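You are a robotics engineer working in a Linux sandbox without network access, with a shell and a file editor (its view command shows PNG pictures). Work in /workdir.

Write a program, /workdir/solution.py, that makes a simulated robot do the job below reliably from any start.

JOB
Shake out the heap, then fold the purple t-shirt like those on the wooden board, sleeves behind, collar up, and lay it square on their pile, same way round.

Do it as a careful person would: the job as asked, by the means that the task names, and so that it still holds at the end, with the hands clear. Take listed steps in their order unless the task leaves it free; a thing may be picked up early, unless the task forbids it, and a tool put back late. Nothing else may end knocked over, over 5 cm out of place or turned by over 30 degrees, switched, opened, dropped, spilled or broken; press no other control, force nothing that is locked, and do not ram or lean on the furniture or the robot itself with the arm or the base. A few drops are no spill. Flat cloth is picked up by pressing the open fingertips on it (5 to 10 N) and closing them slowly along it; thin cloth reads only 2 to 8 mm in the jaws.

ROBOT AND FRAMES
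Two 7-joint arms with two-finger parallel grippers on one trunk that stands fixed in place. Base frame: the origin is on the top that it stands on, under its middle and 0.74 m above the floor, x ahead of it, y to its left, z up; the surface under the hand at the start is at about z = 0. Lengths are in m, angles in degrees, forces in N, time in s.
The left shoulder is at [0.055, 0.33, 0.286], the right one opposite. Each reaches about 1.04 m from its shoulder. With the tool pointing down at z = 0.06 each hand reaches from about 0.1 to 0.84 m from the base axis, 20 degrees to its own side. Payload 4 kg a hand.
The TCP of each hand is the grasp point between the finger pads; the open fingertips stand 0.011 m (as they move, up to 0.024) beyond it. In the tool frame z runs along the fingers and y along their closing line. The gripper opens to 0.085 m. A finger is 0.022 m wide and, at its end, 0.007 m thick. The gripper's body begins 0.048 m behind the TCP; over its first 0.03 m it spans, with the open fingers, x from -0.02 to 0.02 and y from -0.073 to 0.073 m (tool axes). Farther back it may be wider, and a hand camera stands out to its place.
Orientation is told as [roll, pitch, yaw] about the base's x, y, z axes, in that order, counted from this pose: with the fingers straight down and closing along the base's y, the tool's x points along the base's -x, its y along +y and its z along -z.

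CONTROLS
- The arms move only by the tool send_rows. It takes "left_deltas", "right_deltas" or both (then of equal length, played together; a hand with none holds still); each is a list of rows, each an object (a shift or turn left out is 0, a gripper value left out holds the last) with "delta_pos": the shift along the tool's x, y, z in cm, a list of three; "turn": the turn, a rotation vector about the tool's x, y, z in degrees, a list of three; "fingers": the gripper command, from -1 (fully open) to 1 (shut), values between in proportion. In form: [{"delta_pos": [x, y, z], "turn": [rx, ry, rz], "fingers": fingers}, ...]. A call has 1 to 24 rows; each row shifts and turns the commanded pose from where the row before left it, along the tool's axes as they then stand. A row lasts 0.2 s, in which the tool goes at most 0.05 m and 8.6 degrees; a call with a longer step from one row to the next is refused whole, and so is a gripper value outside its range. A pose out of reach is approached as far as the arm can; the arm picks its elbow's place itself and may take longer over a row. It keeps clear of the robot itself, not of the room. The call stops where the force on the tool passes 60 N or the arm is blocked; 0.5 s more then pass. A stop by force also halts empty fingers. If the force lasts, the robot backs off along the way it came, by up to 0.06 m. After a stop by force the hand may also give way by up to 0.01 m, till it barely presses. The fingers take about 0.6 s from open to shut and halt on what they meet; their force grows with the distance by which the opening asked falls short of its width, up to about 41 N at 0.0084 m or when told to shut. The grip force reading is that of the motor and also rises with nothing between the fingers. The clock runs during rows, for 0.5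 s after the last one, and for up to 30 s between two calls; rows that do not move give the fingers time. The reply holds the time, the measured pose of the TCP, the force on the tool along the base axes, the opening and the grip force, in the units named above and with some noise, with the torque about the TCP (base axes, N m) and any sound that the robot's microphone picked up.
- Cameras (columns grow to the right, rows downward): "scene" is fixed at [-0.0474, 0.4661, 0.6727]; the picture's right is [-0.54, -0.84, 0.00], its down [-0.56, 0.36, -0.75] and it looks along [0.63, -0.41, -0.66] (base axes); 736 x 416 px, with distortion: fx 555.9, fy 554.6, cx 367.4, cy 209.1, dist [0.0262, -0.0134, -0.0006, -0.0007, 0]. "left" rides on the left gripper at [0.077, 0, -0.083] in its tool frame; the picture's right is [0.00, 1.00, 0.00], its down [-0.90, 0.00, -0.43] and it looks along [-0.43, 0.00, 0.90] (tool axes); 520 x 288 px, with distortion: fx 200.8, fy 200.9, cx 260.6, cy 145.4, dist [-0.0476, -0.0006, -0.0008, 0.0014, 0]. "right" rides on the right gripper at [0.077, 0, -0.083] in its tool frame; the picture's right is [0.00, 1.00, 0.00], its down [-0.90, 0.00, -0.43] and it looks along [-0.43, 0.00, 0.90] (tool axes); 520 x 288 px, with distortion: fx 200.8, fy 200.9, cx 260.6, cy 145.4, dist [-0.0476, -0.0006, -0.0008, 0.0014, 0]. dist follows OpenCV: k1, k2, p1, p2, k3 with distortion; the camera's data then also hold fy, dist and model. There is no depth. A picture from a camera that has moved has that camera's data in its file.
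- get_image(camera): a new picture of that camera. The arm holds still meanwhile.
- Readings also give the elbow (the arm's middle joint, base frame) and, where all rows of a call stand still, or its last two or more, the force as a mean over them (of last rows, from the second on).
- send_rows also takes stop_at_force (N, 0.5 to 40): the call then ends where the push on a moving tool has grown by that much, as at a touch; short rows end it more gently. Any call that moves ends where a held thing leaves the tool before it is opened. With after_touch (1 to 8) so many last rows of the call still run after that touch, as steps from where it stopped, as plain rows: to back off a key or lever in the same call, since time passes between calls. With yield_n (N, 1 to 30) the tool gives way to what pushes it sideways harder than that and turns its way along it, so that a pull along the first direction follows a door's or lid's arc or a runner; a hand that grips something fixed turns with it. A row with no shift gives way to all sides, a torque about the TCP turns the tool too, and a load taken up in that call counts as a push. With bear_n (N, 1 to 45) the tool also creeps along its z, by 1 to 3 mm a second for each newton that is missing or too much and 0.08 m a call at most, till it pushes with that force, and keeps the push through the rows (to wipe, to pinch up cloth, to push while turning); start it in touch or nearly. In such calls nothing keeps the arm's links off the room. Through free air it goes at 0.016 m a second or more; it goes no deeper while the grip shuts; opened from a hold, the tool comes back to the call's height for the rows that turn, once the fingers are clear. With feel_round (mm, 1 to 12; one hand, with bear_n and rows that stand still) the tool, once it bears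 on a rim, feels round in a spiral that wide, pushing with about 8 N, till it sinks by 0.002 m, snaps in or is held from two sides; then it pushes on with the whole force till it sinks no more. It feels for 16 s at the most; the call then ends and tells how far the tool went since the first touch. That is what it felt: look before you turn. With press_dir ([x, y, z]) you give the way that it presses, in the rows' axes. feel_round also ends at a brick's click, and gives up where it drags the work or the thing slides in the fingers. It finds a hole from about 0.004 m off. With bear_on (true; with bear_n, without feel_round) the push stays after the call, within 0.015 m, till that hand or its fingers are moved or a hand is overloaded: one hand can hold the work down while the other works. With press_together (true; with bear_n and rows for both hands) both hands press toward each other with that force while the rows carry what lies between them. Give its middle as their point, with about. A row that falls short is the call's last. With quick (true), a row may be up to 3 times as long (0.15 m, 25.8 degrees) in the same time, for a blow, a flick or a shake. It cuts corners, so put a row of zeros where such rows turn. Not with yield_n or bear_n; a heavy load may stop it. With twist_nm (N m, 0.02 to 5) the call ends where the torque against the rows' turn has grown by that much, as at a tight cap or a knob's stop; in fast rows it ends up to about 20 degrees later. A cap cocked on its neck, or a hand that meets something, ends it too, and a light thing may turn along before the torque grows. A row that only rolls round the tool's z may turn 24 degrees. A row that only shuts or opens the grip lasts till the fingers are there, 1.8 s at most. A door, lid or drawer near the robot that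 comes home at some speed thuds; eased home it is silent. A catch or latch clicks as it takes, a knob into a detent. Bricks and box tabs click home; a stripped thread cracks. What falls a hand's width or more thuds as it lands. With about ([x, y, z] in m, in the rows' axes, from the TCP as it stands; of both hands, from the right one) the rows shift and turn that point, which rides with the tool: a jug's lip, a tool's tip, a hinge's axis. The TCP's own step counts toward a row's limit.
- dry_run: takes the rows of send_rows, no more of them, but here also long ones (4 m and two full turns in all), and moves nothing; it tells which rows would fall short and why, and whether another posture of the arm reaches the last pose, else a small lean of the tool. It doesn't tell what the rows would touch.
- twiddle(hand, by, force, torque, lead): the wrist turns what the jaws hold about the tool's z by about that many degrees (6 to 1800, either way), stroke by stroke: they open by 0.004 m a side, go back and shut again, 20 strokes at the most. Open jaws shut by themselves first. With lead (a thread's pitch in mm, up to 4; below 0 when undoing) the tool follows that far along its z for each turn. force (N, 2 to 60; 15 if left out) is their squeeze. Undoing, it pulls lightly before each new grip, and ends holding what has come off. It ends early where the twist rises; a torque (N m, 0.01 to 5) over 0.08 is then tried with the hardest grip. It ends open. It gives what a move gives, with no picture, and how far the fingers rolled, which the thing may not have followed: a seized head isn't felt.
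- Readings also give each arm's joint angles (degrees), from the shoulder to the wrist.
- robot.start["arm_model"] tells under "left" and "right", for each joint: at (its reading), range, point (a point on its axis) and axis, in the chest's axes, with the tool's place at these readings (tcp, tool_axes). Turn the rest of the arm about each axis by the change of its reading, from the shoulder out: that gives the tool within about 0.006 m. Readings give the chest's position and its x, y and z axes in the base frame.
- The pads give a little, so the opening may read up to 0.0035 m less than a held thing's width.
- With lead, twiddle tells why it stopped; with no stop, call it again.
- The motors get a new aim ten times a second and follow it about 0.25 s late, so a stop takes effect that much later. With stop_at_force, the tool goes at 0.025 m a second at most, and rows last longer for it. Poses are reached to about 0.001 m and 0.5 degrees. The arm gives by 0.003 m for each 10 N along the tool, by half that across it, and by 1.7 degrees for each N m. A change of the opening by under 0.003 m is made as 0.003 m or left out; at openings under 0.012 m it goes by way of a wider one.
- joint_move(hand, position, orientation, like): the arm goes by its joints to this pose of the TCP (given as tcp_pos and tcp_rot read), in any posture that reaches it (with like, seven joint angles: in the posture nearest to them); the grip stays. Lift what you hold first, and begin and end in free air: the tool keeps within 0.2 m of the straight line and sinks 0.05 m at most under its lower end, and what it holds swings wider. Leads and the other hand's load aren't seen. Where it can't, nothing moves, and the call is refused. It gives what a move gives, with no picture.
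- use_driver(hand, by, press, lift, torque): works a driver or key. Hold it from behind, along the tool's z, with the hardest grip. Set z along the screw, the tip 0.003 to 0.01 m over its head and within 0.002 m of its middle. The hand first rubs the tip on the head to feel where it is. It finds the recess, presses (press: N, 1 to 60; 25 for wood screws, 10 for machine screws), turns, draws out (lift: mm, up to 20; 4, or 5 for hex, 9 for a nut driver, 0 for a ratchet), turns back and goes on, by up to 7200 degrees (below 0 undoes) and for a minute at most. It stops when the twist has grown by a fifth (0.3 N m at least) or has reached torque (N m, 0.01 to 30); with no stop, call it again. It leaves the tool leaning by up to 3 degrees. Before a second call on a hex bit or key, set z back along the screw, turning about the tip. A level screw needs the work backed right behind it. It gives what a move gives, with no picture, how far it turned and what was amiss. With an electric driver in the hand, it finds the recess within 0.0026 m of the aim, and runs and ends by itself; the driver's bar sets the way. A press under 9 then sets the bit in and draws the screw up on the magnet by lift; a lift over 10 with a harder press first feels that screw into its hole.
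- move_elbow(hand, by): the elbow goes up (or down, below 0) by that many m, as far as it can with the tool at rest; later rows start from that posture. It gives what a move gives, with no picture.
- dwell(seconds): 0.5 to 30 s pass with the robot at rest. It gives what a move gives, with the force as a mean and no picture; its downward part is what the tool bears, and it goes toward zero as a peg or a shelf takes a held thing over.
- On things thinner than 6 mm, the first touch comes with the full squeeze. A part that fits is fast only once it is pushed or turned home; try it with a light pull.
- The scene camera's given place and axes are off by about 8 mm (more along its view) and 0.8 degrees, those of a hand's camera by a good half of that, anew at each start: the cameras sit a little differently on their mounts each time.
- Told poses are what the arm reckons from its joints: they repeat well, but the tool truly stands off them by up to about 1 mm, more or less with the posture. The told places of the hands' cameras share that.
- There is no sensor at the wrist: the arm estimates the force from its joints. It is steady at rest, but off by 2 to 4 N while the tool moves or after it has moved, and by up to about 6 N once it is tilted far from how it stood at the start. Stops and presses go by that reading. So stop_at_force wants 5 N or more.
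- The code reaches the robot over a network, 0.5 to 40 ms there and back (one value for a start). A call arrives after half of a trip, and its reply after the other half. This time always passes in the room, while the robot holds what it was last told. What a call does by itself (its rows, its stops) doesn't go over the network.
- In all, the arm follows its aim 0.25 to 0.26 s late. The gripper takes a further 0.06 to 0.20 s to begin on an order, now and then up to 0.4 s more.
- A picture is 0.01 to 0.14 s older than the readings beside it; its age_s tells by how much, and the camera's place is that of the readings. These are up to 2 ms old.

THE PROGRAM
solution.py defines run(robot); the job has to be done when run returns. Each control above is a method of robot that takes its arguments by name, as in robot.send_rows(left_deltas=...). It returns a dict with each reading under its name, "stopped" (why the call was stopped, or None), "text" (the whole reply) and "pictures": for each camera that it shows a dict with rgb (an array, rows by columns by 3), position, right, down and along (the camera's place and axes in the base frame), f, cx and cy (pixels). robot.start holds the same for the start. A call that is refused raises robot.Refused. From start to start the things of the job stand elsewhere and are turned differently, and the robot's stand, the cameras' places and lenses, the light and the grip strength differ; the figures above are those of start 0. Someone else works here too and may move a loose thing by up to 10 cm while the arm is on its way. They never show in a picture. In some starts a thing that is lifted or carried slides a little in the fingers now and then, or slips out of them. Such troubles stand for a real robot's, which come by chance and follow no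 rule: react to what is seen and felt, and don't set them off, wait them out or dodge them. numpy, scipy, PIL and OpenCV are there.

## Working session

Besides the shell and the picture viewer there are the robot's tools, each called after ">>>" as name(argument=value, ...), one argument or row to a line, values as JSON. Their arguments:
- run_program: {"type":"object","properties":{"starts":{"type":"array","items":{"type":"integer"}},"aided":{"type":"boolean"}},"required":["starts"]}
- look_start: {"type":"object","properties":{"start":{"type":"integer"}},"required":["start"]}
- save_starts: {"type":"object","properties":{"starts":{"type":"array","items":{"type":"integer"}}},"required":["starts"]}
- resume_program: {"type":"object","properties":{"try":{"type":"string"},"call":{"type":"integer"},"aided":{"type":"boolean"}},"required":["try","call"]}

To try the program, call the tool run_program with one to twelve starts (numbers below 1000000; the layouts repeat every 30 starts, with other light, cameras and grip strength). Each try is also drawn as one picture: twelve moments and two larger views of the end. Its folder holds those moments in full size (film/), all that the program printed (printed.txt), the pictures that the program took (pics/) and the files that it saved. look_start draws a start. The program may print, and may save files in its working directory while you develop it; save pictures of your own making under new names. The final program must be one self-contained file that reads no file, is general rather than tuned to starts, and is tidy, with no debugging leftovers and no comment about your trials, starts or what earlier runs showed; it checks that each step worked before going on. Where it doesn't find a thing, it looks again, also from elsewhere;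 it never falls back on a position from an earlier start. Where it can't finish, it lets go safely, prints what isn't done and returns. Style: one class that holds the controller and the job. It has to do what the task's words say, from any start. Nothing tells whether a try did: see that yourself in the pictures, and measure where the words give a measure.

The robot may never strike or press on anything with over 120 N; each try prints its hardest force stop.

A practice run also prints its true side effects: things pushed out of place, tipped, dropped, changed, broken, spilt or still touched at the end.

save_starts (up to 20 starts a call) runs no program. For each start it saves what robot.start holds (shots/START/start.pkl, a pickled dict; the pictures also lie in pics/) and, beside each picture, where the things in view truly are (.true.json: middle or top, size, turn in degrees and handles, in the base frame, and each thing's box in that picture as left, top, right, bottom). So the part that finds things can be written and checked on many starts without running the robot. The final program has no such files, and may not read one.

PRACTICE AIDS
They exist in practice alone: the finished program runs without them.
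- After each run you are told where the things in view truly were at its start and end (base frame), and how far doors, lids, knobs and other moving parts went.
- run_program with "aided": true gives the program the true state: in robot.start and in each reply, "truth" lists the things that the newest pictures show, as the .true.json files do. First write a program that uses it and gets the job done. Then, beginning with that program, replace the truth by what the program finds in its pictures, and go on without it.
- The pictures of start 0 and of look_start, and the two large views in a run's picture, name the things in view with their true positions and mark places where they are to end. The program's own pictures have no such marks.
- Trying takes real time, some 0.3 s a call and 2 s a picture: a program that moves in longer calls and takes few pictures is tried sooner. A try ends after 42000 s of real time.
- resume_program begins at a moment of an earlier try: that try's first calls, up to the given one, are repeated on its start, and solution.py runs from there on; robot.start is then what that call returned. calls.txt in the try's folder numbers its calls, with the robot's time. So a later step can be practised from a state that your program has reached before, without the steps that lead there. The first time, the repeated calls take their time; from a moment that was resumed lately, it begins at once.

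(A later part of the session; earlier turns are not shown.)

>>> run_program(
  starts=[0,1,2,3,4,5,6,8,9,10,14,15],
  aided=true,
)

```text
start 0: the program ran to its end; ended at 217 s after 120 calls; force stops 0; side effects: none; picture: runs/020_start0/film.png
truly, at the start (base frame, m): daisy t-shirt middle [0.36, 0.194, 0.044], its own corners (two of the hem, then the upper outer ends) [[0.3, 0.12, 0.004], [0.354, 0.215, 0.002], [0.396, 0.046, 0.012], [0.269, 0.186, 0.001]], the middle of its top edge [0.46, 0.251, 0.004], 12% lying open
truly, at the end (base frame, m): daisy t-shirt middle [0.342, -0.031, 0.024], its own corners (two of the hem, then the upper outer ends) [[0.318, 0.028, 0.006], [0.21, 0.038, 0.056], [0.348, -0.033, 0.029], [0.35, -0.073, 0.007]], the middle of its top edge [0.167, 0.011, 0.005], 19% lying open

start 1: the program ran to its end; ended at 92 s after 48 calls; force stops 0; side effects: none; picture: runs/020_start1/film.png
truly, at the start (base frame, m): daisy t-shirt middle [0.413, 0.259, 0.044], its own corners (two of the hem, then the upper outer ends) [[0.363, 0.18, 0.004], [0.405, 0.279, 0.002], [0.467, 0.118, 0.012], [0.324, 0.241, 0.001]], the middle of its top edge [0.506, 0.328, 0.004], 12% lying open
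truly, at the end (base frame, m): daisy t-shirt middle [0.375, 0.06, 0.015], its own corners (two of the hem, then the upper outer ends) [[0.139, 0.305, 0.008], [0.166, -0.166, 0.001], [0.564, -0.065, 0.026], [0.525, 0.208, 0.01]], the middle of its top edge [0.4, 0.026, 0.005], 49% lying open; folded cream top middle [-0.222, -0.135, 0.018], turned -123.0 degrees; pile board middle [-0.223, -0.138, 0.004], turned -121.0 degrees; folded pink top middle [-0.23, -0.138, 0.037], turned -120.0 degrees

start 2: the program ran to its end; ended at 215 s after 117 calls; force stops 0; side effects: none; picture: runs/020_start2/film.png
truly, at the start (base frame, m): daisy t-shirt middle [0.286, 0.045, 0.044], its own corners (two of the hem, then the upper outer ends) [[0.222, -0.025, 0.004], [0.28, 0.066, 0.002], [0.313, -0.104, 0.012], [0.195, 0.043, 0.001]], the middle of its top edge [0.389, 0.096, 0.004], 12% lying open
truly, at the end (base frame, m): daisy t-shirt middle [-0.421, -0.319, 0.062], its own corners (two of the hem, then the upper outer ends) [[-0.349, -0.378, 0.058], [-0.392, -0.355, 0.056], [-0.339, -0.354, 0.048], [-0.411, -0.389, 0.064]], the middle of its top edge [-0.288, -0.476, 0.06], 30% lying open; folded pink top middle [-0.381, -0.341, 0.037], turned -141.0 degrees; folded cream top middle [-0.372, -0.342, 0.018], turned -144.0 degrees; pile board middle [-0.374, -0.344, 0.004], turned -143.0 degrees

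start 3: the program ran to its end; ended at 191 s after 108 calls; force stops 0; side effects: none; picture: runs/020_start3/film.png
truly, at the start (base frame, m): daisy t-shirt middle [0.251, 0.071, 0.044], its own corners (two of the hem, then the upper outer ends) [[0.213, -0.015, 0.004], [0.239, 0.09, 0.002], [0.325, -0.061, 0.012], [0.165, 0.04, 0.001]], the middle of its top edge [0.332, 0.153, 0.004], 12% lying open
truly, at the end (base frame, m): daisy t-shirt middle [0.299, -0.074, 0.009], its own corners (two of the hem, then the upper outer ends) [[0.503, 0.054, 0.002], [0.215, -0.292, 0.002], [0.155, -0.354, 0.01], [0.512, 0.042, 0.01]], the middle of its top edge [0.447, -0.207, 0.004], 52% lying open

start 4: the program ran to its end; ended at 149 s after 79 calls; force stops 0; side effects: none; picture: runs/020_start4/film.png
truly, at the start (base frame, m): daisy t-shirt middle [0.246, 0.087, 0.044], its own corners (two of the hem, then the upper outer ends) [[0.172, 0.029, 0.004], [0.244, 0.109, 0.002], [0.249, -0.064, 0.012], [0.156, 0.1, 0.001]], the middle of its top edge [0.356, 0.121, 0.004], 12% lying open
truly, at the end (base frame, m): daisy t-shirt middle [0.284, -0.07, 0.024], its own corners (two of the hem, then the upper outer ends) [[0.264, -0.002, 0.001], [0.269, -0.199, 0.001], [0.419, -0.095, 0.012], [0.319, -0.004, 0.001]], the middle of its top edge [0.179, 0.034, 0.01], 19% lying open

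start 5: the program ran to its end; ended at 81 s after 46 calls; force stops 0; side effects: none; picture: runs/020_start5/film.png
truly, at the start (base frame, m): daisy t-shirt middle [0.408, 0.201, 0.044], its own corners (two of the hem, then the upper outer ends) [[0.338, 0.138, 0.004], [0.405, 0.223, 0.002], [0.422, 0.05, 0.012], [0.317, 0.207, 0.001]], the middle of its top edge [0.516, 0.242, 0.004], 12% lying open
truly, at the end (base frame, m): daisy t-shirt middle [0.387, 0.046, 0.017], its own corners (two of the hem, then the upper outer ends) [[0.157, 0.282, 0.006], [0.146, -0.154, 0.002], [0.543, -0.162, 0.018], [0.53, 0.232, 0.026]], the middle of its top edge [0.408, 0.009, 0.007], 49% lying open

start 6: the program ran to its end; ended at 20 s after 10 calls; force stops 0; side effects: none; picture: runs/020_start6/film.png
truly, at the start (base frame, m): daisy t-shirt middle [0.402, 0.353, 0.044], its own corners (two of the hem, then the upper outer ends) [[0.325, 0.299, 0.004], [0.402, 0.375, 0.002], [0.396, 0.201, 0.012], [0.313, 0.371, 0.001]], the middle of its top edge [0.514, 0.379, 0.004], 12% lying open
truly, at the end (base frame, m): daisy t-shirt middle [0.275, 0.037, 0.025], its own corners (two of the hem, then the upper outer ends) [[0.188, 0.07, 0.001], [0.295, -0.066, 0.002], [0.341, 0.029, 0.001], [0.09, 0.089, 0.005]], the middle of its top edge [0.244, 0.135, 0.002], 22% lying open

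start 8: the program ran to its end; ended at 222 s after 125 calls; force stops 0; side effects: none; picture: runs/020_start8/film.png
truly, at the start (base frame, m): daisy t-shirt middle [0.251, 0.144, 0.044], its own corners (two of the hem, then the upper outer ends) [[0.173, 0.09, 0.004], [0.251, 0.165, 0.002], [0.244, -0.008, 0.012], [0.162, 0.162, 0.001]], the middle of its top edge [0.363, 0.17, 0.004], 12% lying open
truly, at the end (base frame, m): daisy t-shirt middle [0.318, -0.053, 0.036], its own corners (two of the hem, then the upper outer ends) [[0.271, 0.002, 0.037], [0.269, -0.061, 0.005], [0.282, -0.094, 0.009], [0.353, -0.004, 0.059]], the middle of its top edge [0.259, 0.063, 0.031], 15% lying open

start 9: the program ran to its end; ended at 203 s after 105 calls; force stops 0; side effects: none; picture: runs/020_start9/film.png
truly, at the start (base frame, m): daisy t-shirt middle [0.271, 0.124, 0.044], its own corners (two of the hem, then the upper outer ends) [[0.215, 0.048, 0.004], [0.264, 0.145, 0.002], [0.314, -0.021, 0.012], [0.181, 0.112, 0.001]], the middle of its top edge [0.368, 0.186, 0.004], 12% lying open
truly, at the end (base frame, m): daisy t-shirt middle [-0.441, -0.289, 0.06], its own corners (two of the hem, then the upper outer ends) [[-0.296, -0.385, 0.049], [-0.376, -0.304, 0.05], [-0.398, -0.324, 0.048], [-0.439, -0.356, 0.067]], the middle of its top edge [-0.329, -0.445, 0.049], 30% lying open; folded pink top middle [-0.397, -0.305, 0.037], turned -144.0 degrees; folded cream top middle [-0.389, -0.306, 0.018], turned -147.0 degrees; pile board middle [-0.391, -0.308, 0.004], turned -145.0 degrees

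start 10: the program ran to its end; ended at 169 s after 94 calls; force stops 0; side effects: none; picture: runs/020_start10/film.png
truly, at the start (base frame, m): daisy t-shirt middle [0.418, 0.151, 0.044], its own corners (two of the hem, then the upper outer ends) [[0.361, 0.076, 0.004], [0.411, 0.172, 0.002], [0.459, 0.005, 0.012], [0.328, 0.141, 0.001]], the middle of its top edge [0.516, 0.211, 0.004], 12% lying open
truly, at the end (base frame, m): daisy t-shirt middle [0.383, -0.044, 0.009], its own corners (two of the hem, then the upper outer ends) [[0.456, 0.195, 0.002], [0.134, -0.117, 0.002], [0.147, -0.207, 0.014], [0.501, 0.176, 0.018]], the middle of its top edge [0.295, 0.054, 0.002], 44% lying open

start 14: the program ran to its end; ended at 154 s after 86 calls; force stops 0; side effects: none; picture: runs/020_start14/film.png
truly, at the start (base frame, m): daisy t-shirt middle [0.262, 0.162, 0.044], its own corners (two of the hem, then the upper outer ends) [[0.229, 0.074, 0.004], [0.249, 0.18, 0.002], [0.344, 0.034, 0.012], [0.178, 0.126, 0.001]], the middle of its top edge [0.338, 0.248, 0.004], 12% lying open
truly, at the end (base frame, m): daisy t-shirt middle [0.314, -0.039, 0.007], its own corners (two of the hem, then the upper outer ends) [[0.588, 0.055, 0.009], [0.251, -0.272, 0.002], [0.116, -0.278, 0.004], [0.561, 0.062, 0.005]], the middle of its top edge [0.43, -0.194, 0.002], 50% lying open

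start 15: the program ran to its end; ended at 162 s after 92 calls; force stops 0; side effects: none; picture: runs/020_start15/film.png
truly, at the start (base frame, m): daisy t-shirt middle [0.338, 0.131, 0.044], its own corners (two of the hem, then the upper outer ends) [[0.288, 0.052, 0.004], [0.33, 0.151, 0.002], [0.391, -0.011, 0.012], [0.249, 0.113, 0.001]], the middle of its top edge [0.431, 0.199, 0.004], 12% lying open
truly, at the end (base frame, m): daisy t-shirt middle [0.361, -0.012, 0.008], its own corners (two of the hem, then the upper outer ends) [[0.588, 0.106, 0.006], [0.274, -0.228, 0.009], [0.213, -0.271, 0.011], [0.595, 0.088, 0.01]], the middle of its top edge [0.492, -0.148, 0.002], 51% lying open
```

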